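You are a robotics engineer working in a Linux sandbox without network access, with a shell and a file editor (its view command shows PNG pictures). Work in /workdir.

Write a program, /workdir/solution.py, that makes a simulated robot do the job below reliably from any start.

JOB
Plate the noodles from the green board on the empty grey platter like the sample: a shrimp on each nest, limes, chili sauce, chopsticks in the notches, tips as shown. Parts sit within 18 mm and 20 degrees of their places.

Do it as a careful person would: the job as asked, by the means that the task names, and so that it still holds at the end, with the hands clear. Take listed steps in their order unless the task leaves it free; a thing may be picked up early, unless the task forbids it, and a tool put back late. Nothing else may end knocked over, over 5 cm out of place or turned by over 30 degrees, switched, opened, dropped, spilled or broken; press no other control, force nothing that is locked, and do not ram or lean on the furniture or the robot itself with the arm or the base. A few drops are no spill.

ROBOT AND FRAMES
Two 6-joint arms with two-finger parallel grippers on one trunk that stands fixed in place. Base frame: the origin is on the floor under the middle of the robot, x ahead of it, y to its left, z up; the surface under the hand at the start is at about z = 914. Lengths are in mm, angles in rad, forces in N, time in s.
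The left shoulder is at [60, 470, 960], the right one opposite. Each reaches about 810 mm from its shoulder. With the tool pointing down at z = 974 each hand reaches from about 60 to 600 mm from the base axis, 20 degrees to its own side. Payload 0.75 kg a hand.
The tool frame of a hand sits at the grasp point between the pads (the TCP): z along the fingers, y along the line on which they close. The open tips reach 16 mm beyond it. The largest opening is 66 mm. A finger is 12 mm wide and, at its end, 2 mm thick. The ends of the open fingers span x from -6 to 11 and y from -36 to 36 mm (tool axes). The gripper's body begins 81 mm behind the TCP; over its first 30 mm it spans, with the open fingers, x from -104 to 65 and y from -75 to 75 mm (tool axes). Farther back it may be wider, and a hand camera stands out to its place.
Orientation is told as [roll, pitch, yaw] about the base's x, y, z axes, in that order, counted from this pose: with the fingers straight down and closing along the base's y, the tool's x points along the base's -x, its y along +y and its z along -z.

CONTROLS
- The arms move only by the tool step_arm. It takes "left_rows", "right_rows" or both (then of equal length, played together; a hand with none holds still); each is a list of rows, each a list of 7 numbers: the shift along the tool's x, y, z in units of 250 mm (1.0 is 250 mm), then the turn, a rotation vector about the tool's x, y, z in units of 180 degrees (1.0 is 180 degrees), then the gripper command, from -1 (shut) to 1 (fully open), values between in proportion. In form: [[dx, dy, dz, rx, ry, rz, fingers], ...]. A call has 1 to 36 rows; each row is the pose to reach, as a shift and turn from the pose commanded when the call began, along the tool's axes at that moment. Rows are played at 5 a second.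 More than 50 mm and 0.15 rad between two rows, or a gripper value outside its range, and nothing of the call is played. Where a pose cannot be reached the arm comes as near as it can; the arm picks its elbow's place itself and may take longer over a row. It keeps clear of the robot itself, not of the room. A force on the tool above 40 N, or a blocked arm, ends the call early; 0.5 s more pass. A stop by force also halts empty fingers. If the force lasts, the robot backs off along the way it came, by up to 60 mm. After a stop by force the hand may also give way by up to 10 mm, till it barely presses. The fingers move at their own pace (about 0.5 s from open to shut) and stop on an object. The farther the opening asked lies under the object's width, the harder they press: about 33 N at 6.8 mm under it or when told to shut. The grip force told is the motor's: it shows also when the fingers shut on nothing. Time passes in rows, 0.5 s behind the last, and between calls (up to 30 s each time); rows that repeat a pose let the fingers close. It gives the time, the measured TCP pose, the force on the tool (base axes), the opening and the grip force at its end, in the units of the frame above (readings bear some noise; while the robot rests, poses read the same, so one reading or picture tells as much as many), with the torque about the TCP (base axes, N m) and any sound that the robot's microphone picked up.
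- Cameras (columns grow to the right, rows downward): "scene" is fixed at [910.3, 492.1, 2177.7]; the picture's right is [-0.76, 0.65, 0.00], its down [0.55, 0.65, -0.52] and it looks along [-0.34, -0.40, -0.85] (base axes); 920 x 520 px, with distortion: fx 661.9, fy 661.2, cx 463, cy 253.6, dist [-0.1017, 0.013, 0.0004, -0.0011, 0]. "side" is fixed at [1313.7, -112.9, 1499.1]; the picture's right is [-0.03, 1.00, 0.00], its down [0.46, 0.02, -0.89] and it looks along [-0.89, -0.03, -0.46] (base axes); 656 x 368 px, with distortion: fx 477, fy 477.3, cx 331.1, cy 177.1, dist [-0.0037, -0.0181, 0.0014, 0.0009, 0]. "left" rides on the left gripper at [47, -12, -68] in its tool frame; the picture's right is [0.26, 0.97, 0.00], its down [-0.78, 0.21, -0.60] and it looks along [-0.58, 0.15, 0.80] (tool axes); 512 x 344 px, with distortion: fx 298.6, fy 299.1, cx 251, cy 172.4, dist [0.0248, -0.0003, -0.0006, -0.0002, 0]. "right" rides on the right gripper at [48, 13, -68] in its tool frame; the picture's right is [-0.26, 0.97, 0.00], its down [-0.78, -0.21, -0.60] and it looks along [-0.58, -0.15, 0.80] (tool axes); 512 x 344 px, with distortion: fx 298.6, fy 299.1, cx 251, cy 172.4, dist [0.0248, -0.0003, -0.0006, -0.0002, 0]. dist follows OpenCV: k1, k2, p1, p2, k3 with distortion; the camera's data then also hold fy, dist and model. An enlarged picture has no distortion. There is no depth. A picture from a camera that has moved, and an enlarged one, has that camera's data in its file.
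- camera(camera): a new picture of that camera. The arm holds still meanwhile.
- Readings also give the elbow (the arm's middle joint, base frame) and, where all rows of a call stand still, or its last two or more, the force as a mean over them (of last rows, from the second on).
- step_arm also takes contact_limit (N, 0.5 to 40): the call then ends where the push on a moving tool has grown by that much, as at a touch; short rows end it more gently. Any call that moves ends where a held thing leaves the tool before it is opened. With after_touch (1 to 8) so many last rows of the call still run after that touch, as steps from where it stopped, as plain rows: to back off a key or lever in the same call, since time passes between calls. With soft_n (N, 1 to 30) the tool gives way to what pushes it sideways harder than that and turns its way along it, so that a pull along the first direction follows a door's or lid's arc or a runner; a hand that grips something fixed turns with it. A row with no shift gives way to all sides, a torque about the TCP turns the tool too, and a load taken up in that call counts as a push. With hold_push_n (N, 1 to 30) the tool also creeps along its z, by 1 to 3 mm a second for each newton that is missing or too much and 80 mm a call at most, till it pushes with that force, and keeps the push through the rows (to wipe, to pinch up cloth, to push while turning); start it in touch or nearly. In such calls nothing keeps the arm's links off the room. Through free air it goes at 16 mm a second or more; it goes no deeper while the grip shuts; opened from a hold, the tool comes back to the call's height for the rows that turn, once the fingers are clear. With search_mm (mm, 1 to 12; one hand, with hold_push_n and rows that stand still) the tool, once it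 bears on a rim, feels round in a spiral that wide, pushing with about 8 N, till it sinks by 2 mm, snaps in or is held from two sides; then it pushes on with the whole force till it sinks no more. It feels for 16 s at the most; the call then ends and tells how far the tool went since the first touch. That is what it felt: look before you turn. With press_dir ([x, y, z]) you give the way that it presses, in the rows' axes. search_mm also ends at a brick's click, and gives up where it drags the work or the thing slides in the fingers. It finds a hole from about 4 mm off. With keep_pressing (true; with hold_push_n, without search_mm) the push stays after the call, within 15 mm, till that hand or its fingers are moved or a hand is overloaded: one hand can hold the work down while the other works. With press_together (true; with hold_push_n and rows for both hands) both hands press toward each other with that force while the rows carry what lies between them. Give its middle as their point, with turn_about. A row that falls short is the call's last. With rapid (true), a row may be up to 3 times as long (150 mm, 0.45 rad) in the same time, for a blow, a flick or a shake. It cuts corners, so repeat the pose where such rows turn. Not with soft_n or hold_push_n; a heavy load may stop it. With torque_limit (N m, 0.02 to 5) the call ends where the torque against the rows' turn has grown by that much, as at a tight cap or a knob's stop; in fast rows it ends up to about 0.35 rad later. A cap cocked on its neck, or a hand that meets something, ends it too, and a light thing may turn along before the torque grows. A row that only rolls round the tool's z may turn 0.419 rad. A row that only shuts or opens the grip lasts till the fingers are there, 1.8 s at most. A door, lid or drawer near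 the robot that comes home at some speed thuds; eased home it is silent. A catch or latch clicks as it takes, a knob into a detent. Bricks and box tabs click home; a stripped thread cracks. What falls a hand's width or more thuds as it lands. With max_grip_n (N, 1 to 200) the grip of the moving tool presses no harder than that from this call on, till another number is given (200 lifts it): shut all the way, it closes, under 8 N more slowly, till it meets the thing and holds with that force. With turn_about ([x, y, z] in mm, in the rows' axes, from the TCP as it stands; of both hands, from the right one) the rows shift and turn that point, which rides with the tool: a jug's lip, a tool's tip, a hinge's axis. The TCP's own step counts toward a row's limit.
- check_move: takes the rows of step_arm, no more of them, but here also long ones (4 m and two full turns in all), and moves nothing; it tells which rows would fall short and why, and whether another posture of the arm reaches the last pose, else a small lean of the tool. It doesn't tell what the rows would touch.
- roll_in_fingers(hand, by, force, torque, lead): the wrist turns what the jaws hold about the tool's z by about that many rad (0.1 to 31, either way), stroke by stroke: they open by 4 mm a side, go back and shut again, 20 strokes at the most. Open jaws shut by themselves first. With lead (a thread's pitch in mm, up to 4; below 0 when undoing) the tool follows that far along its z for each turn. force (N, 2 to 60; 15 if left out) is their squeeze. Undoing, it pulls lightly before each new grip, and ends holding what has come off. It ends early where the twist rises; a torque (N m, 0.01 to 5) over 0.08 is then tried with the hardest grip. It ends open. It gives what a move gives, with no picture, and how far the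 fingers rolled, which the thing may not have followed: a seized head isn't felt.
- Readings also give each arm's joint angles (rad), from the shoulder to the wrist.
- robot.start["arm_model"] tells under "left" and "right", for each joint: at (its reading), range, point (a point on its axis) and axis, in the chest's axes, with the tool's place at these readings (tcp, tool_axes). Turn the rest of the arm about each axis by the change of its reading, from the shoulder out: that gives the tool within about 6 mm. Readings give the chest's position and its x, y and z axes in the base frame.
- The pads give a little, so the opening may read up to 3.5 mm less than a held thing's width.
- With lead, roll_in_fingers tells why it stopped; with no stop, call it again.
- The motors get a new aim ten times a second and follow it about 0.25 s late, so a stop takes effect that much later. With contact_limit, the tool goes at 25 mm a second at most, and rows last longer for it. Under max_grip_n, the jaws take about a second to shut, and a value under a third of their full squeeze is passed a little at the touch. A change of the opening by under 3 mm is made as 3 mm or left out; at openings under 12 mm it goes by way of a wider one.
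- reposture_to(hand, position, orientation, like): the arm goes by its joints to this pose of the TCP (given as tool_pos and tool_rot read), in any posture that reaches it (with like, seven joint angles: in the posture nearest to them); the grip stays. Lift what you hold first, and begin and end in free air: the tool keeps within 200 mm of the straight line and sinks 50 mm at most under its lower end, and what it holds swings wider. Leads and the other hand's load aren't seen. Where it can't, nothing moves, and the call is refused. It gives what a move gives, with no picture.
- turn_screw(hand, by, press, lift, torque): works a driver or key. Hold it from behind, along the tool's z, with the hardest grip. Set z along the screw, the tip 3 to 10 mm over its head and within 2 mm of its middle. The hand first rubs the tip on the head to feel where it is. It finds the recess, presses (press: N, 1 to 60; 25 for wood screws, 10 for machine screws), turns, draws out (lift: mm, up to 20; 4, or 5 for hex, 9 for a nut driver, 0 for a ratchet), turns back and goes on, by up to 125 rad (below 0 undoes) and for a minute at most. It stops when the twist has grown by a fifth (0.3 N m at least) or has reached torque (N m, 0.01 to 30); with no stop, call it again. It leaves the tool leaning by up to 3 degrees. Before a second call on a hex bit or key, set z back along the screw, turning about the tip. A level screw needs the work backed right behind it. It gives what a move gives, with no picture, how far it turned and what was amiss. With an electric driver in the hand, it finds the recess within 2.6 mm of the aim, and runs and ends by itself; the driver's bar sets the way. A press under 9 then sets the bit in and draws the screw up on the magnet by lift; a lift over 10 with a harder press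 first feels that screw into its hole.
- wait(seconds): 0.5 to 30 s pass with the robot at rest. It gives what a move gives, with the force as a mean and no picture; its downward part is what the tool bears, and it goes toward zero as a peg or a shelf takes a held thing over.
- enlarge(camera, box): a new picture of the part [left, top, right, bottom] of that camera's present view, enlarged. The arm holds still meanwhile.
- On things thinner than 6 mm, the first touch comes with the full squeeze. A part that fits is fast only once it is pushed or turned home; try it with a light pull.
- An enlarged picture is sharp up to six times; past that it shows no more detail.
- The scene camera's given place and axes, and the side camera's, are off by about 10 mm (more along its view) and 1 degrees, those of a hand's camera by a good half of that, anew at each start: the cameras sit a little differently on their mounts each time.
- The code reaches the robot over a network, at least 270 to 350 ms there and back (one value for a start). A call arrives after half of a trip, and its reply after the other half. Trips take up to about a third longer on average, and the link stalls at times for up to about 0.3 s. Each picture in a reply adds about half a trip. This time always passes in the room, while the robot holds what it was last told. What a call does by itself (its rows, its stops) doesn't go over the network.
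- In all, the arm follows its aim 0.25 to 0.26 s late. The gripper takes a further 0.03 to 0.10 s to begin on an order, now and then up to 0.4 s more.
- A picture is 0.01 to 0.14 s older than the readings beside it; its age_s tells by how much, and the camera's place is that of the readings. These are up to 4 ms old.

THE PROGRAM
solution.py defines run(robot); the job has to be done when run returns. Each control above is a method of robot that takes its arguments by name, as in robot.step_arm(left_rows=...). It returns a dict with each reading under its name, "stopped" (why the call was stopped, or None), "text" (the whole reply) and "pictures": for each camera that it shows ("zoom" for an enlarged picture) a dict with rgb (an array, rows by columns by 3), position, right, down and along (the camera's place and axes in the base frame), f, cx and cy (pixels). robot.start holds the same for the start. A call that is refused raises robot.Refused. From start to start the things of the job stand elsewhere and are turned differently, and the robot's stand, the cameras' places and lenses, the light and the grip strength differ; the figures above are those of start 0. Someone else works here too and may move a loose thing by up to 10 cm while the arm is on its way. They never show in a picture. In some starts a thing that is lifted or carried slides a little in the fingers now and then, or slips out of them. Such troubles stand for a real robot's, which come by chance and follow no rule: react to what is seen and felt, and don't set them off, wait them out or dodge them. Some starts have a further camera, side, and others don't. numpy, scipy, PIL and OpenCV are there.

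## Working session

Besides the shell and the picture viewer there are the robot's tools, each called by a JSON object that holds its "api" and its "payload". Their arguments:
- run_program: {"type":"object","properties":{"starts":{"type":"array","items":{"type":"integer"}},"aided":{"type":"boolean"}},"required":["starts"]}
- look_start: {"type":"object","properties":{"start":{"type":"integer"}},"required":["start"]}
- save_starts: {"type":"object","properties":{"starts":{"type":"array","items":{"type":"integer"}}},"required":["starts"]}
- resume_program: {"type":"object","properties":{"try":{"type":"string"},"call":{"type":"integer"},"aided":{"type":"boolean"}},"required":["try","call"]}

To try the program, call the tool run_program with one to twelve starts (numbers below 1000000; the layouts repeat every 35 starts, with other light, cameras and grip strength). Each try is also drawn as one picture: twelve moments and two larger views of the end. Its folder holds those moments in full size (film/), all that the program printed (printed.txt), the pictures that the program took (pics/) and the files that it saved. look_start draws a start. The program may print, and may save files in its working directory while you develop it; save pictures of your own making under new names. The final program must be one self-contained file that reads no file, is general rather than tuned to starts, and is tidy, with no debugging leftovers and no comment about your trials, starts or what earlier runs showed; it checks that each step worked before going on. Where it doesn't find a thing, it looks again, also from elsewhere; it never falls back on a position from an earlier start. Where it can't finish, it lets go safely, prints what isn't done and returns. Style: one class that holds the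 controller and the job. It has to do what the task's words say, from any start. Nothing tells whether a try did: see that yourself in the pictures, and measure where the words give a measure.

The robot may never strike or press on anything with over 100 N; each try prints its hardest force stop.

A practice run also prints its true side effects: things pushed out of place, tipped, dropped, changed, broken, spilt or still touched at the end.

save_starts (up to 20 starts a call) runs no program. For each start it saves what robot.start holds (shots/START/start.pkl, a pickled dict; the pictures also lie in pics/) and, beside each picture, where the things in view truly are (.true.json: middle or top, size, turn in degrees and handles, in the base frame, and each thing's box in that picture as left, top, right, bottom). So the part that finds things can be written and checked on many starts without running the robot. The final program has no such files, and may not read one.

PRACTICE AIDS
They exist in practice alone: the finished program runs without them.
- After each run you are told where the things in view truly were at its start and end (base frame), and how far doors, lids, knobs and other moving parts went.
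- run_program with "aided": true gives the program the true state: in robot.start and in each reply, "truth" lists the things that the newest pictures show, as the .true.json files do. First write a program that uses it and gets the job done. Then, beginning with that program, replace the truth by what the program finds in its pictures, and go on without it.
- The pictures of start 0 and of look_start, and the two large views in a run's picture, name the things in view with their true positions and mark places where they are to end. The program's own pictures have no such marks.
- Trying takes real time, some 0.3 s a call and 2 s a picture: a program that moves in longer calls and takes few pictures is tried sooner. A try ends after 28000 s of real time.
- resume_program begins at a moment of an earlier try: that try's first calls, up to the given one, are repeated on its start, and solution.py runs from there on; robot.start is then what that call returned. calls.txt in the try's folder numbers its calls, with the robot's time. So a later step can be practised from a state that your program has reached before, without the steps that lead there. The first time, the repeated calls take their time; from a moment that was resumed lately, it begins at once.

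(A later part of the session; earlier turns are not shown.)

{"api": "look_start", "payload": {"start": 3}}

```text
t: 0.0
left_tool_pos: [301.0, 186.5, 1149.1]
left_tool_rot: [0.012, 0.009, -0.002]
left_contact_force: [0.5, -1.1, -0.4]
left_ft_torque: [0.03, 0.02, 0.01]
left_gripper_width: 66.0
left_finger_force: 0.0
left_joint angles: [0.867, 0.108, 0.0, 1.134, 0.0, 1.916, 0.864]
left_elbow: [118.9, 400.0, 1251.8]
right_tool_pos: [300.9, -470.0, 1156.6]
right_tool_rot: [0.0, 0.012, 0.001]
right_contact_force: [0.9, 0.9, 0.5]
right_ft_torque: [0.02, 0.04, -0.01]
right_gripper_width: 66.0
right_finger_force: 0.1
right_joint angles: [0.0, -0.333, 0.0, 1.587, 0.0, 1.901, -0.002]
right_elbow: [18.0, -469.9, 1263.0]
chest position: [0.0, 0.1, 960.0]
chest axes: [[1.0, 0.0, 0.0], [0.0, 1.0, 0.0], [0.0, 0.0, 1.0]]
pictures: runs/003_start3/pics/000_scene.png, runs/003_start3/pics/000_right.png, runs/003_start3/pics/000_left.png, runs/003_start3/pics/000_side.png
```

View /workdir/runs/003_start3/pics/000_right.png

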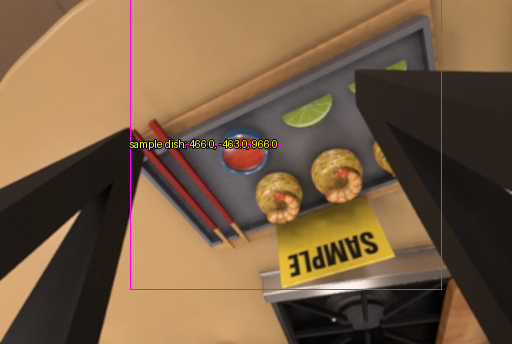

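View /workdir/runs/003_start3/pics/000_scene.png

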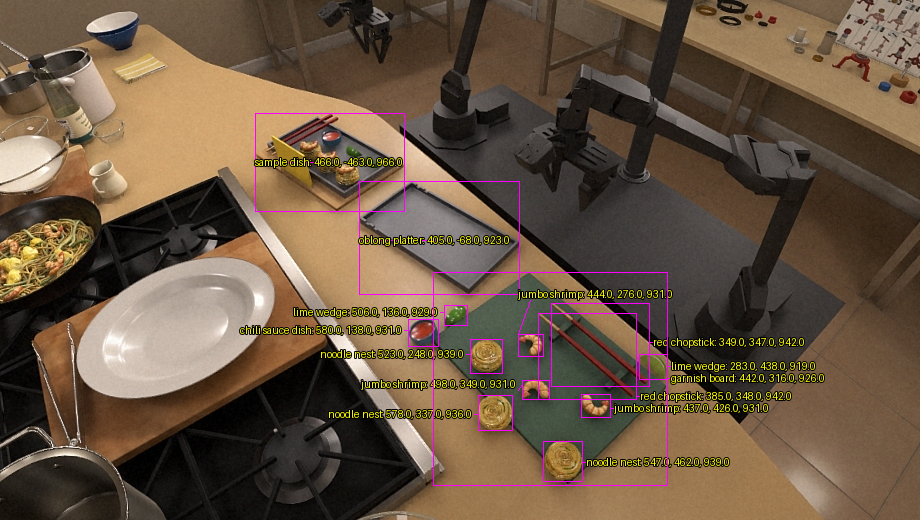

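```bash
cd /workdir; cat > solution.py <<'E'
import time, os, pickle, numpy as np
def run(robot):
    print(os.getcwd(), os.listdir('.'), os.path.exists('/workdir/dev'), os.cpu_count())
    print([a for a in dir(robot) if not a.startswith('_')])
    log=[]
    def call(name, **k):
        t=time.time()
        try:
            r=getattr(robot,name)(**k)
        except robot.Refused as e:
            print(name,'REFUSED',e); return None
        print('==',name,{a:b for a,b in k.items() if 'rows' not in a},'real %.1f'%(time.time()-t),list(r.get('pictures',{})), [x for x in r if x not in ('text',)])
        print(r['text'])
        log.append((name,k,r))
        return r
    call('check_move', right_rows=[[0,0,0.2,0,0,0,1]])
    call('step_arm', right_rows=[[-0.1,0,0,0,0,0,1],[-0.2,0,0,0,0,0,1]])
    call('wait', seconds=1)
    call('reposture_to', hand='right', position=[360,-463,1130], orientation=[0,0,0])
    call('camera', camera='right')
    call('enlarge', camera='right', box=[130,60,386,232])
    call('reposture_to', hand='right', position=[430,-463,1150], orientation=[0,0.5,0])
    call('camera', camera='right')
    call('enlarge', camera='scene', box=[250,110,410,210])
    call('step_arm', left_rows=[[0,0,0,0,0,0,-1]])
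    call('step_arm', left_rows=[[0,0,0,0,0,0,0]],right_rows=[[0,0,0,0,0,0,0]])
    pickle.dump(log,open('log.pkl','wb'))
E
```

```text
(no output)
```

{"api": "run_program", "payload": {"starts": [3], "aided": true}}

```text
start 3: the program ran to its end; ended at 10 s after 11 calls; force stops 0; side effects: none; picture: runs/004_start3/film.png
truly, at the start (base frame, mm): oblong platter middle [405.0, -68.0, 923.0], turned -77.0 degrees; noodle nest middle [547.0, 462.0, 939.0], turned 3.0 degrees; noodle nest middle [578.0, 337.0, 936.0], turned 92.0 degrees; noodle nest middle [523.0, 248.0, 939.0], turned -88.0 degrees; jumbo shrimp middle [437.0, 426.0, 931.0], turned -88.0 degrees; jumbo shrimp middle [498.0, 349.0, 931.0], turned 109.0 degrees; jumbo shrimp middle [444.0, 276.0, 931.0], turned 52.0 degrees; lime wedge middle [506.0, 136.0, 929.0], turned 7.0 degrees; lime wedge middle [283.0, 438.0, 919.0], turned -91.0 degrees; chili sauce dish middle [580.0, 138.0, 931.0], turned 159.0 degrees; red chopstick middle [385.0, 348.0, 942.0], turned -178.0 degrees; red chopstick middle [349.0, 347.0, 942.0], turned -178.0 degrees; sample dish middle [466.0, -463.0, 966.0], turned -78.0 degrees; garnish board middle [442.0, 316.0, 926.0], turned -88.0 degrees
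truly, at the end (base frame, mm): oblong platter middle [405.0, -68.0, 923.0], turned -77.0 degrees; noodle nest middle [547.0, 462.0, 939.0], turned 3.0 degrees; noodle nest middle [578.0, 337.0, 936.0], turned 92.0 degrees; noodle nest middle [523.0, 248.0, 939.0], turned -88.0 degrees; jumbo shrimp middle [437.0, 426.0, 931.0], turned -88.0 degrees; jumbo shrimp middle [498.0, 349.0, 931.0], turned 109.0 degrees; jumbo shrimp middle [444.0, 276.0, 931.0], turned 52.0 degrees; lime wedge middle [506.0, 136.0, 929.0], turned 7.0 degrees; lime wedge middle [283.0, 438.0, 919.0], turned -91.0 degrees; chili sauce dish middle [580.0, 138.0, 931.0], turned 159.0 degrees; red chopstick middle [385.0, 348.0, 942.0], turned -178.0 degrees; red chopstick middle [349.0, 347.0, 942.0], turned -178.0 degrees; sample dish middle [466.0, -463.0, 966.0], turned -78.0 degrees; garnish board middle [442.0, 316.0, 926.0], turned -88.0 degrees
ft_torque', 'right_gripper_width', 'right_finger_force', 'right_joint angles', 'right_elbow', "left joints allow a turn about the tool's z of", 'chest position', 'chest axes', 'truth', 'pictures']
t: 8.4
left_tool_pos: [301.0, 186.4, 1149.3]
left_tool_rot: [0.012, 0.009, -0.002]
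left_contact_force: [0.5, -0.5, 0.4]
left_mean force: [0.07, -0.29, 0.13]
left_ft_torque: [-0.02, 0.05, 0.01]
left_gripper_width: 0.0
left_finger_force: 25.5
left_joint angles: [0.867, 0.108, 0.0, 1.134, 0.0, 1.916, 0.864]
left_elbow: [118.9, 400.0, 1251.8]
right_tool_pos: [359.6, -464.1, 1128.9]
right_tool_rot: [0.0, 0.007, 0.0]
right_contact_force: [-0.2, -0.2, 0.6]
right_mean force: [-0.19, -0.23, 1.64]
right_ft_torque: [-0.01, 0.11, 0.0]
right_gripper_width: 66.0
right_finger_force: 0.1
right_joint angles: [0.019, -0.169, 0.0, 1.531, 0.0, 1.789, 0.017]
right_elbow: [68.1, -470.0, 1266.1]
left joints allow a turn about the tool's z of: [3.84, -2.094]
chest position: [0.0, 0.1, 960.0]
chest axes: [[1.0, 0.0, 0.0], [0.0, 1.0, 0.0], [0.0, 0.0, 1.0]]
== step_arm {} real 0.7 [] ['stopped', 't', 'left_tool_pos', 'left_tool_rot', 'left_contact_force', 'left_mean force', 'left_ft_torque', 'left_gripper_width', 'left_finger_force', 'left_joint angles', 'left_elbow', 'right_tool_pos', 'right_tool_rot', 'right_contact_force', 'right_mean force', 'right_ft_torque', 'right_gripper_width', 'right_finger_force', 'right_joint angles', 'right_elbow', "left joints allow a turn about the tool's z of", "right joints allow a turn about the tool's z of", 'chest position', 'chest axes', 'truth', 'pictures']
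t: 9.6
left_tool_pos: [301.1, 186.5, 1149.3]
left_tool_rot: [0.012, 0.009, -0.002]
left_contact_force: [-0.7, -0.3, -0.4]
left_mean force: [-0.33, 0.34, -0.17]
left_ft_torque: [-0.07, 0.07, 0.02]
left_gripper_width: 33.0
left_finger_force: 0.0
left_joint angles: [0.867, 0.108, 0.0, 1.134, -0.002, 1.916, 0.864]
left_elbow: [118.9, 400.0, 1251.8]
right_tool_pos: [360.5, -464.1, 1127.9]
right_tool_rot: [0.0, 0.005, 0.0]
right_contact_force: [1.9, 0.7, 2.6]
right_mean force: [1.19, -0.04, 2.0]
right_ft_torque: [-0.03, 0.08, 0.02]
right_gripper_width: 33.0
right_finger_force: 0.0
right_joint angles: [0.019, -0.169, 0.0, 1.532, 0.0, 1.785, 0.017]
right_elbow: [68.1, -470.0, 1266.1]
left joints allow a turn about the tool's z of: [3.84, -2.094]
right joints allow a turn about the tool's z of: [2.967, -2.967]
chest position: [0.0, 0.1, 960.0]
chest axes: [[1.0, 0.0, 0.0], [0.0, 1.0, 0.0], [0.0, 0.0, 1.0]]
```

```bash
cd /workdir; ls -laR runs/004_start3 | head -60; cat runs/004_start3/calls.txt; grep -v "^left_\|^chest\|^right_elbow" runs/004_start3/printed.txt | cut -c1-330 | head -120
```

```text
runs/004_start3:
total 4000
drwxr-xr-x 4 agent agent    4096 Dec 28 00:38 .
drwxr-xr-x 4 agent agent    4096 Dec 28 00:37 ..
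-rw-r--r-- 1 agent agent     167 Jan  1  1970 calls.txt
drwxr-xr-x 2 agent agent    4096 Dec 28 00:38 film
-rw-r--r-- 1 agent agent 1009058 Jan  1  1970 film.png
-rw-r--r-- 1 agent agent 3050507 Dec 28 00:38 log.pkl
drwxr-xr-x 2 agent agent    4096 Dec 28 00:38 pics
-rw-r--r-- 1 agent agent    7345 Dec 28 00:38 printed.txt
-rw-r--r-- 1 agent agent    1321 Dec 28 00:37 solution.py

runs/004_start3/film:
total 3416
drwxr-xr-x 2 agent agent   4096 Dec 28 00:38 .
drwxr-xr-x 4 agent agent   4096 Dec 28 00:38 ..
-rw-r--r-- 1 agent agent 293159 Jan  1  1970 00_0s.png
-rw-r--r-- 1 agent agent 293159 Jan  1  1970 01_0s.png
-rw-r--r-- 1 agent agent 293159 Jan  1  1970 02_0s.png
-rw-r--r-- 1 agent agent 284610 Jan  1  1970 03_5s.png
-rw-r--r-- 1 agent agent 284610 Jan  1  1970 04_5s.png
-rw-r--r-- 1 agent agent 284610 Jan  1  1970 05_5s.png
-rw-r--r-- 1 agent agent 284610 Jan  1  1970 06_5s.png
-rw-r--r-- 1 agent agent 284610 Jan  1  1970 07_5s.png
-rw-r--r-- 1 agent agent 284610 Jan  1  1970 08_5s.png
-rw-r--r-- 1 agent agent 292953 Jan  1  1970 09_10s.png
-rw-r--r-- 1 agent agent 292953 Jan  1  1970 10_10s.png
-rw-r--r-- 1 agent agent 292953 Jan  1  1970 11_10s.png

runs/004_start3/pics:
total 3096
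drwxr-xr-x 2 agent agent   4096 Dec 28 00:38 .
drwxr-xr-x 4 agent agent   4096 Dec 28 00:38 ..
-rw-r--r-- 1 agent agent    274 Jan  1  1970 000_left.json
-rw-r--r-- 1 agent agent 264911 Jan  1  1970 000_left.png
-rw-r--r-- 1 agent agent    276 Jan  1  1970 000_right.json
-rw-r--r-- 1 agent agent 212470 Jan  1  1970 000_right.png
-rw-r--r-- 1 agent agent    274 Jan  1  1970 000_scene.json
-rw-r--r-- 1 agent agent 815638 Jan  1  1970 000_scene.png
-rw-r--r-- 1 agent agent    274 Jan  1  1970 000_side.json
-rw-r--r-- 1 agent agent 359554 Jan  1  1970 000_side.png
-rw-r--r-- 1 agent agent    278 Jan  1  1970 005_right.json
-rw-r--r-- 1 agent agent 217849 Jan  1  1970 005_right.png
-rw-r--r-- 1 agent agent    198 Jan  1  1970 006_zoom.json
-rw-r--r-- 1 agent agent 233889 Jan  1  1970 006_zoom.png
-rw-r--r-- 1 agent agent    278 Jan  1  1970 009_right.json
-rw-r--r-- 1 agent agent 219959 Jan  1  1970 009_right.png
-rw-r--r-- 1 agent agent    198 Jan  1  1970 010_zoom.json
-rw-r--r-- 1 agent agent 787975 Jan  1  1970 010_zoom.png
1 0.2 s check_move
2 1.5 s step_arm
3 3.4 s wait
4 4.5 s reposture_to
5 4.8 s camera
6 5.4 s enlarge
7 6.2 s camera
8 6.8 s enlarge
9 8.4 s step_arm
10 9.6 s step_arm
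/workdir/runs/004_start3 ['.link', 'solution.py', 'printed.txt', 'pics'] True 2
['Refused', 'start']
== check_move {} real 0.2 [] ['stopped', 'every row is in reach', 'truth', 'pictures']
every row is in reach
== step_arm {} real 1.0 [] ['stopped', 't', 'left_tool_pos', 'left_tool_rot', 'left_contact_force', 'left_ft_torque', 'left_gripper_width', 'left_finger_force', 'left_joint angles', 'left_elbow', 'right_tool_pos', 'right_tool_rot', 'right_contact_force', 'right_ft_torque', 'right_gripper_width', 'right_finger_force', 'right_join
t: 1.5
right_tool_pos: [347.9, -470.0, 1156.6]
right_tool_rot: [0.0, 0.021, 0.002]
right_contact_force: [-2.4, 0.0, -2.8]
right_ft_torque: [-0.03, 0.13, 0.04]
right_gripper_width: 66.0
right_finger_force: 0.1
right_joint angles: [0.0, -0.176, 0.0, 1.442, 0.0, 1.899, -0.002]
right joints allow a turn about the tool's z of: [2.967, -2.967]
== wait {'seconds': 1} real 1.2 [] ['stopped', 't', 'left_tool_pos', 'left_tool_rot', 'left_contact_force', 'left_mean force', 'left_ft_torque', 'left_gripper_width', 'left_finger_force', 'left_joint angles', 'left_elbow', 'right_tool_pos', 'right_tool_rot', 'right_contact_force', 'right_mean force', 'right_ft_torque', 'right_gr
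t: 3.4
right_tool_pos: [348.8, -469.9, 1157.0]
right_tool_rot: [0.0, 0.018, 0.002]
right_contact_force: [-3.6, -0.4, -1.6]
right_mean force: [-2.87, -0.02, -2.34]
right_ft_torque: [0.0, 0.12, 0.0]
right_gripper_width: 66.0
right_finger_force: 0.0
right_joint angles: [0.0, -0.175, 0.0, 1.436, 0.0, 1.897, -0.002]
== reposture_to {'hand': 'right', 'position': [360, -463, 1130], 'orientation': [0, 0, 0]} real 0.8 [] ['stopped', 't', 'left_tool_pos', 'left_tool_rot', 'left_contact_force', 'left_ft_torque', 'left_gripper_width', 'left_finger_force', 'left_joint angles', 'left_elbow', 'right_tool_pos', 'right_tool_rot', 'right_contact_force',
t: 4.5
right_tool_pos: [359.5, -464.4, 1130.1]
right_tool_rot: [0.0, 0.005, 0.002]
right_contact_force: [-0.1, 0.2, 1.6]
right_ft_torque: [0.0, 0.1, 0.01]
right_gripper_width: 66.0
right_finger_force: 0.1
right_joint angles: [0.019, -0.171, 0.0, 1.527, 0.0, 1.792, 0.017]
== camera {'camera': 'right'} real 0.7 ['right'] ['stopped', 'taken', 'truth', 'pictures']
taken
== enlarge {'camera': 'right', 'box': [130, 60, 386, 232]} real 0.7 ['zoom'] ['stopped', '2.01 times; it has an f, cx and cy of its own', 'truth', 'pictures']
2.01 times; it has an f, cx and cy of its own
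reposture_to REFUSED it found no way there; nothing moved
== camera {'camera': 'right'} real 0.5 ['right'] ['stopped', 'taken', 'truth', 'pictures']
taken
== enlarge {'camera': 'scene', 'box': [250, 110, 410, 210]} real 1.0 ['zoom'] ['stopped', '4.98 times; it has an f, cx and cy of its own', 'truth', 'pictures']
4.98 times; it has an f, cx and cy of its own
== step_arm {} real 1.0 [] ['stopped', 't', 'left_tool_pos', 'left_tool_rot', 'left_contact_force', 'left_mean force', 'left_ft_torque', 'left_gripper_width', 'left_finger_force', 'left_joint angles', 'left_elbow', 'right_tool_pos', 'right_tool_rot', 'right_contact_force', 'right_mean force', 'right_ft_torque', 'right_gripper_wi
t: 8.4
right_tool_pos: [359.6, -464.1, 1128.9]
right_tool_rot: [0.0, 0.007, 0.0]
right_contact_force: [-0.2, -0.2, 0.6]
right_mean force: [-0.19, -0.23, 1.64]
right_ft_torque: [-0.01, 0.11, 0.0]
right_gripper_width: 66.0
right_finger_force: 0.1
right_joint angles: [0.019, -0.169, 0.0, 1.531, 0.0, 1.789, 0.017]
left joints allow a turn about the tool's z of: [3.84, -2.094]
== step_arm {} real 0.7 [] ['stopped', 't', 'left_tool_pos', 'left_tool_rot', 'left_contact_force', 'left_mean force', 'left_ft_torque', 'left_gripper_width', 'left_finger_force', 'left_joint angles', 'left_elbow', 'right_tool_pos', 'right_tool_rot', 'right_contact_force', 'right_mean force', 'right_ft_torque', 'right_gripper_wi
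t: 9.6
right_tool_pos: [360.5, -464.1, 1127.9]
right_tool_rot: [0.0, 0.005, 0.0]
right_contact_force: [1.9, 0.7, 2.6]
right_mean force: [1.19, -0.04, 2.0]
right_ft_torque: [-0.03, 0.08, 0.02]
right_gripper_width: 33.0
right_finger_force: 0.0
right_joint angles: [0.019, -0.169, 0.0, 1.532, 0.0, 1.785, 0.017]
left joints allow a turn about the tool's z of: [3.84, -2.094]
right joints allow a turn about the tool's z of: [2.967, -2.967]
```

View /workdir/runs/004_start3/pics/006_zoom.png

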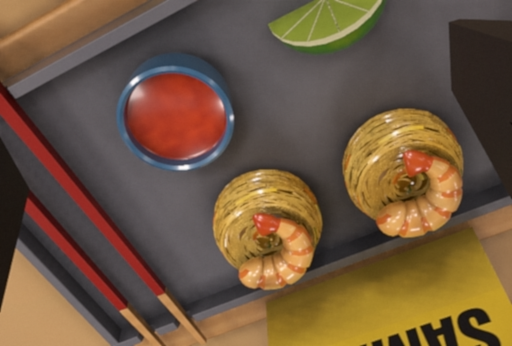

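View /workdir/runs/004_start3/pics/010_zoom.png

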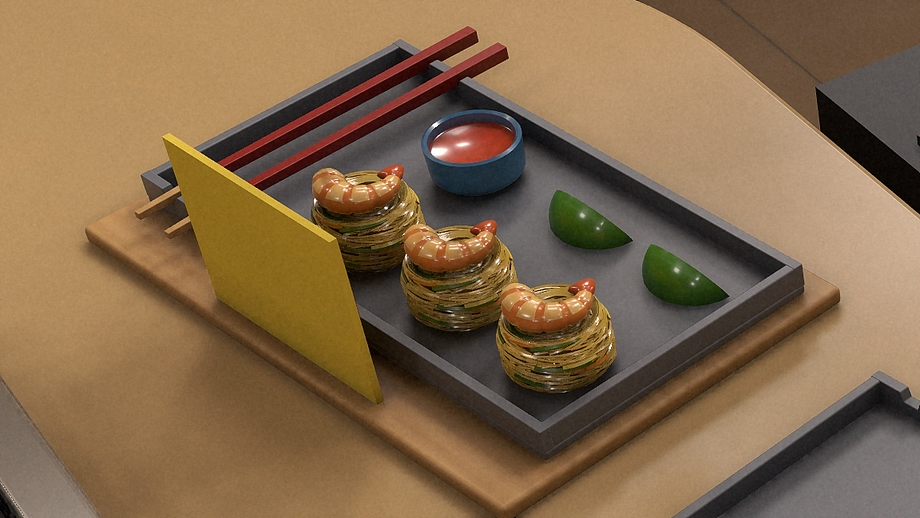

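```bash
cd /workdir; cat runs/004_start3/pics/006_zoom.json; echo; cat runs/004_start3/pics/005_right.json; echo; python3 - <<'E'
import pickle
L=pickle.load(open('runs/004_start3/log.pkl','rb'))
for n,k,r in L[4:6]: print(n, r['truth'])
E
```

```text
{"position": [313.3, -451.3, 1197.5], "right": [0.2553, 0.9668, -0.002], "down": [0.7794, -0.2046, 0.5921], "along": [0.5722, -0.1527, -0.8058], "f": 600.2, "cx": 241.9, "cy": 225.3, "age_s": 0.036}
{"position": [313.2, -451.3, 1197.6], "right": [0.2554, 0.9668, -0.0019], "down": [0.7793, -0.2046, 0.5924], "along": [0.5724, -0.1528, -0.8056], "f": 298.6, "cx": 251.0, "cy": 172.4, "fy": 299.1, "dist": [0.0248, -0.0003, -0.0006, -0.0002, 0], "model": "radial", "age_s": 0.04}
camera [{'name': 'oblong platter', 'centre': [405.0, -68.0, 923.0], 'size': [320.0, 170.0, 18.0], 'yaw': -77.0, 'tilt': 0, 'foot_top_z': [914.0, 932.0]}, {'name': 'noodle nest', 'centre': [547.0, 462.0, 939.0], 'size': [56.0, 56.0, 30.0], 'yaw': 3.0, 'tilt': 0, 'foot_top_z': [924.0, 954.0]}, {'name': 'noodle nest', 'centre': [578.0, 337.0, 936.0], 'size': [56.0, 56.0, 30.0], 'yaw': 92.0, 'tilt': 19, 'foot_top_z': [912.0, 959.0]}, {'name': 'noodle nest', 'centre': [523.0, 248.0, 939.0], 'size': [56.0, 56.0, 30.0], 'yaw': -88.0, 'tilt': 0, 'foot_top_z': [924.0, 954.0]}, {'name': 'jumbo shrimp', 'centre': [437.0, 426.0, 931.0], 'size': [44.0, 43.0, 14.0], 'yaw': -88.0, 'tilt': 0, 'foot_top_z': [924.0, 938.0]}, {'name': 'jumbo shrimp', 'centre': [498.0, 349.0, 931.0], 'size': [44.0, 43.0, 14.0], 'yaw': 109.0, 'tilt': 0, 'foot_top_z': [924.0, 938.0]}, {'name': 'jumbo shrimp', 'centre': [444.0, 276.0, 931.0], 'size': [44.0, 43.0, 14.0], 'yaw': 52.0, 'tilt': 0, 'foot_top_z': [924.0, 938.0]}, {'name': 'lime wedge', 'centre': [506.0, 136.0, 929.0], 'size': [54.0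, 24.0, 21.0], 'yaw': 7.0, 'tilt': 32, 'foot_top_z': [914.0, 944.0]}, {'name': 'lime wedge', 'centre': [283.0, 438.0, 919.0], 'size': [54.0, 24.0, 21.0], 'yaw': -91.0, 'tilt': 120, 'foot_top_z': [904.0, 935.0]}, {'name': 'chili sauce dish', 'centre': [580.0, 138.0, 931.0], 'size': [52.0, 52.0, 22.0], 'yaw': 159.0, 'tilt': 18, 'foot_top_z': [909.0, 952.0]}, {'name': 'red chopstick', 'centre': [385.0, 348.0, 942.0], 'size': [8.0, 220.0, 8.0], 'yaw': -178.0, 'tilt': 0, 'foot_top_z': [938.0, 946.0]}, {'name': 'red chopstick', 'centre': [349.0, 347.0, 942.0], 'size': [8.0, 220.0, 8.0], 'yaw': -178.0, 'tilt': 0, 'foot_top_z': [938.0, 946.0]}, {'name': 'sample dish', 'centre': [466.0, -463.0, 966.0], 'size': [340.0, 235.0, 105.0], 'yaw': -78.0, 'tilt': 0, 'foot_top_z': [914.0, 1019.0]}, {'name': 'garnish board', 'centre': [442.0, 316.0, 926.0], 'size': [340.0, 250.0, 24.0], 'yaw': -88.0, 'tilt': 0, 'foot_top_z': [914.0, 938.0]}]
enlarge [{'name': 'oblong platter', 'centre': [405.0, -68.0, 923.0], 'size': [320.0, 170.0, 18.0], 'yaw': -77.0, 'tilt': 0, 'foot_top_z': [914.0, 932.0]}, {'name': 'noodle nest', 'centre': [547.0, 462.0, 939.0], 'size': [56.0, 56.0, 30.0], 'yaw': 3.0, 'tilt': 0, 'foot_top_z': [924.0, 954.0]}, {'name': 'noodle nest', 'centre': [578.0, 337.0, 936.0], 'size': [56.0, 56.0, 30.0], 'yaw': 92.0, 'tilt': 19, 'foot_top_z': [912.0, 959.0]}, {'name': 'noodle nest', 'centre': [523.0, 248.0, 939.0], 'size': [56.0, 56.0, 30.0], 'yaw': -88.0, 'tilt': 0, 'foot_top_z': [924.0, 954.0]}, {'name': 'jumbo shrimp', 'centre': [437.0, 426.0, 931.0], 'size': [44.0, 43.0, 14.0], 'yaw': -88.0, 'tilt': 0, 'foot_top_z': [924.0, 938.0]}, {'name': 'jumbo shrimp', 'centre': [498.0, 349.0, 931.0], 'size': [44.0, 43.0, 14.0], 'yaw': 109.0, 'tilt': 0, 'foot_top_z': [924.0, 938.0]}, {'name':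 'jumbo shrimp', 'centre': [444.0, 276.0, 931.0], 'size': [44.0, 43.0, 14.0], 'yaw': 52.0, 'tilt': 0, 'foot_top_z': [924.0, 938.0]}, {'name': 'lime wedge', 'centre': [506.0, 136.0, 929.0], 'size': [54.0, 24.0, 21.0], 'yaw': 7.0, 'tilt': 32, 'foot_top_z': [914.0, 944.0]}, {'name': 'lime wedge', 'centre': [283.0, 438.0, 919.0], 'size': [54.0, 24.0, 21.0], 'yaw': -91.0, 'tilt': 120, 'foot_top_z': [904.0, 935.0]}, {'name': 'chili sauce dish', 'centre': [580.0, 138.0, 931.0], 'size': [52.0, 52.0, 22.0], 'yaw': 159.0, 'tilt': 18, 'foot_top_z': [909.0, 952.0]}, {'name': 'red chopstick', 'centre': [385.0, 348.0, 942.0], 'size': [8.0, 220.0, 8.0], 'yaw': -178.0, 'tilt': 0, 'foot_top_z': [938.0, 946.0]}, {'name': 'red chopstick', 'centre': [349.0, 347.0, 942.0], 'size': [8.0, 220.0, 8.0], 'yaw': -178.0, 'tilt': 0, 'foot_top_z': [938.0, 946.0]}, {'name': 'sample dish', 'centre': [466.0, -463.0, 966.0], 'size': [340.0, 235.0, 105.0], 'yaw': -78.0, 'tilt': 0, 'foot_top_z': [914.0, 1019.0]}, {'name': 'garnish board', 'centre': [442.0, 316.0, 926.0], 'size': [340.0, 250.0, 24.0], 'yaw': -88.0, 'tilt': 0, 'foot_top_z': [914.0, 938.0]}]
```

```bash
cd /workdir
cat > dev/kin.py <<'E'
import numpy as np
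from scipy.spatial.transform import Rotation as Rot
DOWN=np.diag([-1.,1.,-1.])
def rv(v): return Rot.from_rotvec(v).as_matrix()
def vr(R): return Rot.from_matrix(R).as_rotvec()
def pose(R=None,p=(0,0,0)):
    T=np.eye(4)
    if R is not None: T[:3,:3]=R
    T[:3,3]=p; return T
def inv(T): return pose(T[:3,:3].T,-T[:3,:3].T@T[:3,3])
def rpy2R(r): return Rot.from_euler('xyz',r).as_matrix()@DOWN
def R2rpy(R): return Rot.from_matrix(R@DOWN).as_euler('xyz')
def tool(r,h): return pose(rpy2R(r[h+'_tool_rot']),r[h+'_tool_pos'])
def rz(a): return rv([0,0,a])
def ry(a): return rv([0,a,0])
def rx(a): return rv([a,0,0])
def fk(model,q,chest=(0,0,960)):
    T=np.eye(4)
    for i in range(7):
        a=np.array(model['axis'][i]); 
        if not a.any(): continue
        a=a/np.linalg.norm(a)
        p=np.array(model['point'][i]); R=rv(a*(q[i]-model['at'][i]))
        T=T@pose(R,p-R@p)
    A=Rot.from_matrix(np.array(model['tool_axes']).T).as_matrix()
    return pose(None,chest)@T@pose(A,model['tcp'])
E
cat > dev/rec.py <<'E'
import pickle,time,numpy as np
from kin import *
class Rec:
    """logging proxy"""
    def __init__(s,robot):
        s.r=robot; s.start=robot.start; s.Refused=robot.Refused; s.log=[('start',{},s.strip(robot.start))]; s.n=0; s.tag=''
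        s.last=robot.start
        s.cmd={h:tool(robot.start,h) for h in('left','right')}; s.g={'left':1,'right':1}
    def strip(s,r):
        r=dict(r); r['pictures']={c:{k:v for k,v in p.items() if k!='rgb'} for c,p in r.get('pictures',{}).items()}
        return r
    def __getattr__(s,name):
        def f(**k):
            r=getattr(s.r,name)(**k); s.n+=1
            q=s.strip(r); q['tag']=s.tag; q['n']=s.n
            for c,p in r.get('pictures',{}).items():
                import cv2
                q['file']=f'p{s.n:03d}_{c}.png'; cv2.imwrite(q['file'],p['rgb'][...,::-1])
            if 't' in r: s.last=r
            q['state']={a:b for a,b in s.last.items() if a.startswith(('left_','right_'))}
            s.log.append((name,k,q)); return r
        return f
    def save(s): pickle.dump(s.log,open('log.pkl','wb'))
    def go(s,h,T,g=None,step=40,hold=0,**k):
        if g is not None: s.g[h]=g
        D=inv(s.cmd[h])@T; w=vr(D[:3,:3]); n=int(max(1,np.ceil(np.linalg.norm(D[:3,3])/step),np.ceil(np.linalg.norm(w)/0.13)))
        rows=[list(D[:3,3]*(i/n)/250)+list(w*(i/n)/np.pi)+[s.g[h]] for i in range(1,n+1)]
        rows+=[rows[-1]]*hold
        r=s.step_arm(**{h+'_rows':[[float(x) for x in q] for q in rows]},**k)
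        s.cmd[h]=T if not r['stopped'] else tool(r,h)
        M=tool(r,h); print(s.n,h,'err',np.round(M[:3,3]-T[:3,3],1),np.round(np.degrees(vr(M[:3,:3]@T[:3,:3].T)),2),'q',r[h+'_joint angles'],'F',r[h+'_contact_force'],'w',r[h+'_gripper_width'],r[h+'_finger_force'],r['stopped'] or '')
        return r
    def zoom_at(s,cam,p,z):
        c=s.start['pictures'][cam]; H,W=c['rgb'].shape[:2]
        d=np.array(p)-c['position']; x=d@c['right']/(d@c['along']); y=d@c['down']/(d@c['along']); k=1+c['dist'][0]*(x*x+y*y)
        u=c['f']*x*k+c['cx']; v=c['fy']*y*k+c['cy']; w=W/z; h=H/z
        l=min(max(u-w/2,0),W-w); t=min(max(v-h/2,0),H-h)
        return s.enlarge(camera=cam,box=[int(l),int(t),int(l+w),int(t+h)])
E
cat > solution.py <<'E'
import sys; sys.path.insert(0,'/workdir/dev')
from rec import *
def run(robot):
    R=Rec(robot)
    tr=robot.start['truth']
    R.go('left',pose(DOWN,[330,560,1120]))
    R.go('right',pose(DOWN,[330,-250,1120]))
    for t in tr:
        R.tag=t['name']
        if 'board' in t['name'] : R.zoom_at('scene',t['centre'],3)
        elif 'platter' in t['name']: 
            R.zoom_at('scene',t['centre'],3.5)
            a=np.radians(t['yaw']); R.zoom_at('scene',np.array(t['centre'])+120*np.array([np.cos(a),np.sin(a),0]),6)
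        else: R.zoom_at('scene',t['centre'],6)
    R.tag='sample'
    R.zoom_at('scene',[470,-500,940],4)
    R.tag='hand'
    for yaw in (0,np.pi/2,np.pi*0.8):
        R.go('left',pose(rz(-yaw)@DOWN,[400,250,1050]))
        R.zoom_at('side',[400,250,1130],2.5)
        R.zoom_at('scene',[400,250,1130],2.5)
        R.camera(camera='left')
    R.go('left',pose(DOWN,[400,250,1050]))
    for g in (1,0.5,0,-0.5,-1):
        R.go('left',R.cmd['left'],g)
        R.camera(camera='left')
    R.save()
E
```

```text
(no output)
```

{"api": "run_program", "payload": {"starts": [1], "aided": true}}

```text
start 1: the program ran to its end; ended at 37 s after 40 calls; force stops 0; side effects: none; picture: runs/005_start1/film.png
truly, at the start (base frame, mm): oblong platter middle [465.0, -167.0, 923.0], turned -85.0 degrees; noodle nest middle [534.0, 338.0, 939.0], turned 132.0 degrees; noodle nest middle [553.0, 239.0, 939.0], turned 165.0 degrees; noodle nest middle [523.0, 128.0, 939.0], turned -94.0 degrees; jumbo shrimp middle [452.0, 347.0, 931.0], turned 96.0 degrees; jumbo shrimp middle [458.0, 264.0, 931.0], turned 68.0 degrees; jumbo shrimp middle [450.0, 154.0, 931.0], turned -142.0 degrees; lime wedge middle [553.0, 32.0, 934.0], turned 174.0 degrees; lime wedge middle [308.0, 144.0, 931.0], turned -126.0 degrees; chili sauce dish middle [389.0, 54.0, 935.0], turned 27.0 degrees; red chopstick middle [398.0, 243.0, 942.0], turned 176.0 degrees; red chopstick middle [362.0, 246.0, 942.0], turned 176.0 degrees; garnish board middle [450.0, 204.0, 926.0], turned -94.0 degrees
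truly, at the end (base frame, mm): oblong platter middle [465.0, -167.0, 923.0], turned -85.0 degrees; noodle nest middle [534.0, 338.0, 939.0], turned 132.0 degrees; noodle nest middle [553.0, 239.0, 939.0], turned 165.0 degrees; noodle nest middle [523.0, 128.0, 939.0], turned -94.0 degrees; jumbo shrimp middle [452.0, 347.0, 931.0], turned 96.0 degrees; jumbo shrimp middle [458.0, 264.0, 931.0], turned 68.0 degrees; jumbo shrimp middle [450.0, 154.0, 931.0], turned -142.0 degrees; lime wedge middle [553.0, 32.0, 934.0], turned 174.0 degrees; lime wedge middle [308.0, 144.0, 931.0], turned -126.0 degrees; chili sauce dish middle [389.0, 54.0, 935.0], turned 27.0 degrees; red chopstick middle [398.0, 243.0, 942.0], turned 176.0 degrees; red chopstick middle [362.0, 246.0, 942.0], turned 176.0 degrees; garnish board middle [450.0, 204.0, 926.0], turned -94.0 degrees; sample dish middle [426.0, -531.0, 966.0], turned -91.0 degrees
1 left err [-1.8  0.8 -5.3] [-1.32  0.68  0.29] q [-0.339, -0.225, 0.0, 1.634, 0.017, 1.752, -0.332] F [-2.6, -0.2, -2.0] w 65.9 0.0 
2 right err [ 3.7 -0.1 -2.6] [-0.11  0.52 -0.23] q [0.674, -0.003, 0.0, 1.384, 0.005, 1.772, 0.679] F [3.4, 2.6, 2.8] w 65.9 0.1 
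18 left err [-1.   0.8 -0.4] [-0.52  0.57  0.  ] q [0.567, 0.154, 0.0, 1.412, 0.014, 1.583, 0.565] F [-3.1, 1.9, -1.5] w 65.9 0.0 
22 left err [ 0.7  0.6 -0.8] [-0.52  0.29  0.22] q [0.567, 0.157, 0.0, 1.408, 0.009, 1.578, -1.0] F [0.1, 0.8, -0.7] w 65.9 0.0 
26 left err [ 0.5  0.6 -0.9] [-0.43  0.39  0.42] q [0.567, 0.157, 0.0, 1.408, 0.009, 1.578, -1.939] F [2.4, -1.4, 1.7] w 65.9 0.0 
30 left err [ 0.4  0.8 -1.3] [-0.4   0.29 -0.23] q [0.567, 0.155, 0.0, 1.41, 0.009, 1.578, 0.562] F [0.8, 0.4, 0.4] w 65.9 0.1 
31 left err [ 0.4  0.8 -1.3] [-0.29  0.29  0.  ] q [0.567, 0.155, 0.0, 1.41, 0.009, 1.578, 0.567] F [1.0, -0.3, 0.8] w 65.9 0.0 
33 left err [ 0.9  0.8 -1.3] [-0.29  0.29  0.  ] q [0.567, 0.155, 0.0, 1.41, 0.009, 1.578, 0.567] F [1.0, 0.3, 1.0] w 49.9 0.1 
35 left err [ 0.8  0.8 -1.3] [-0.29  0.29  0.  ] q [0.567, 0.155, 0.0, 1.41, 0.009, 1.578, 0.567] F [0.7, 0.1, 0.2] w 33.1 0.1 
37 left err [ 0.8  0.7 -1.3] [-0.29  0.29  0.  ] q [0.567, 0.155, 0.0, 1.412, 0.009, 1.576, 0.567] F [1.0, 0.9, 1.3] w 17.2 0.0 
39 left err [ 0.8  0.7 -1.4] [-0.29  0.29  0.  ] q [0.567, 0.155, 0.0, 1.412, 0.009, 1.576, 0.567] F [0.6, -0.7, 0.7] w 0.0 26.0
```

```bash
cd /workdir; cat > dev/mont.py <<'E'
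import cv2,sys,numpy as np
def mont(ims,cols,w=None,labels=None):
    ims=[cv2.imread(i) if isinstance(i,str) else i for i in ims]
    if w: ims=[cv2.resize(i,(w,int(i.shape[0]*w/i.shape[1])),interpolation=cv2.INTER_AREA) for i in ims]
    H=max(i.shape[0] for i in ims); W=max(i.shape[1] for i in ims)
    rows=(len(ims)+cols-1)//cols; o=np.zeros((rows*H,cols*W,3),np.uint8)
    for k,i in enumerate(ims):
        y,x=k//cols*H,k%cols*W; o[y:y+i.shape[0],x:x+i.shape[1]]=i
        if labels: cv2.putText(o,str(labels[k]),(x+4,y+14),0,0.45,(0,255,0),1)
    return o
if __name__=='__main__':
    out,cols,w=sys.argv[1],int(sys.argv[2]),int(sys.argv[3]); fs=sys.argv[4:]
    cv2.imwrite(out,mont(fs,cols,w or None,[f.split('/')[-1][:-4] for f in fs]))
E
R=runs/005_start1; python3 - <<'E'
import cv2,sys; sys.path.insert(0,'dev')
from mont import mont
R='runs/005_start1/'
ims=[cv2.imread(R+f'p{n:03d}_zoom.png')[80:440,250:670] for n in (5,6,8,9,10,11,12,13)]
cv2.imwrite('dev/a.png',mont(ims,4))
E
python3 dev/mont.py dev/b.png 2 0 $R/p004_zoom.png $R/p014_zoom.png; python3 dev/mont.py dev/c.png 3 600 $R/p019_zoom.png $R/p023_zoom.png $R/p027_zoom.png $R/p020_zoom.png $R/p024_zoom.png $R/p028_zoom.png;  python3 dev/mont.py dev/d.png 3 0 $R/p032_left.png $R/p036_left.png $R/p040_left.png
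```

```text
(no output)
```

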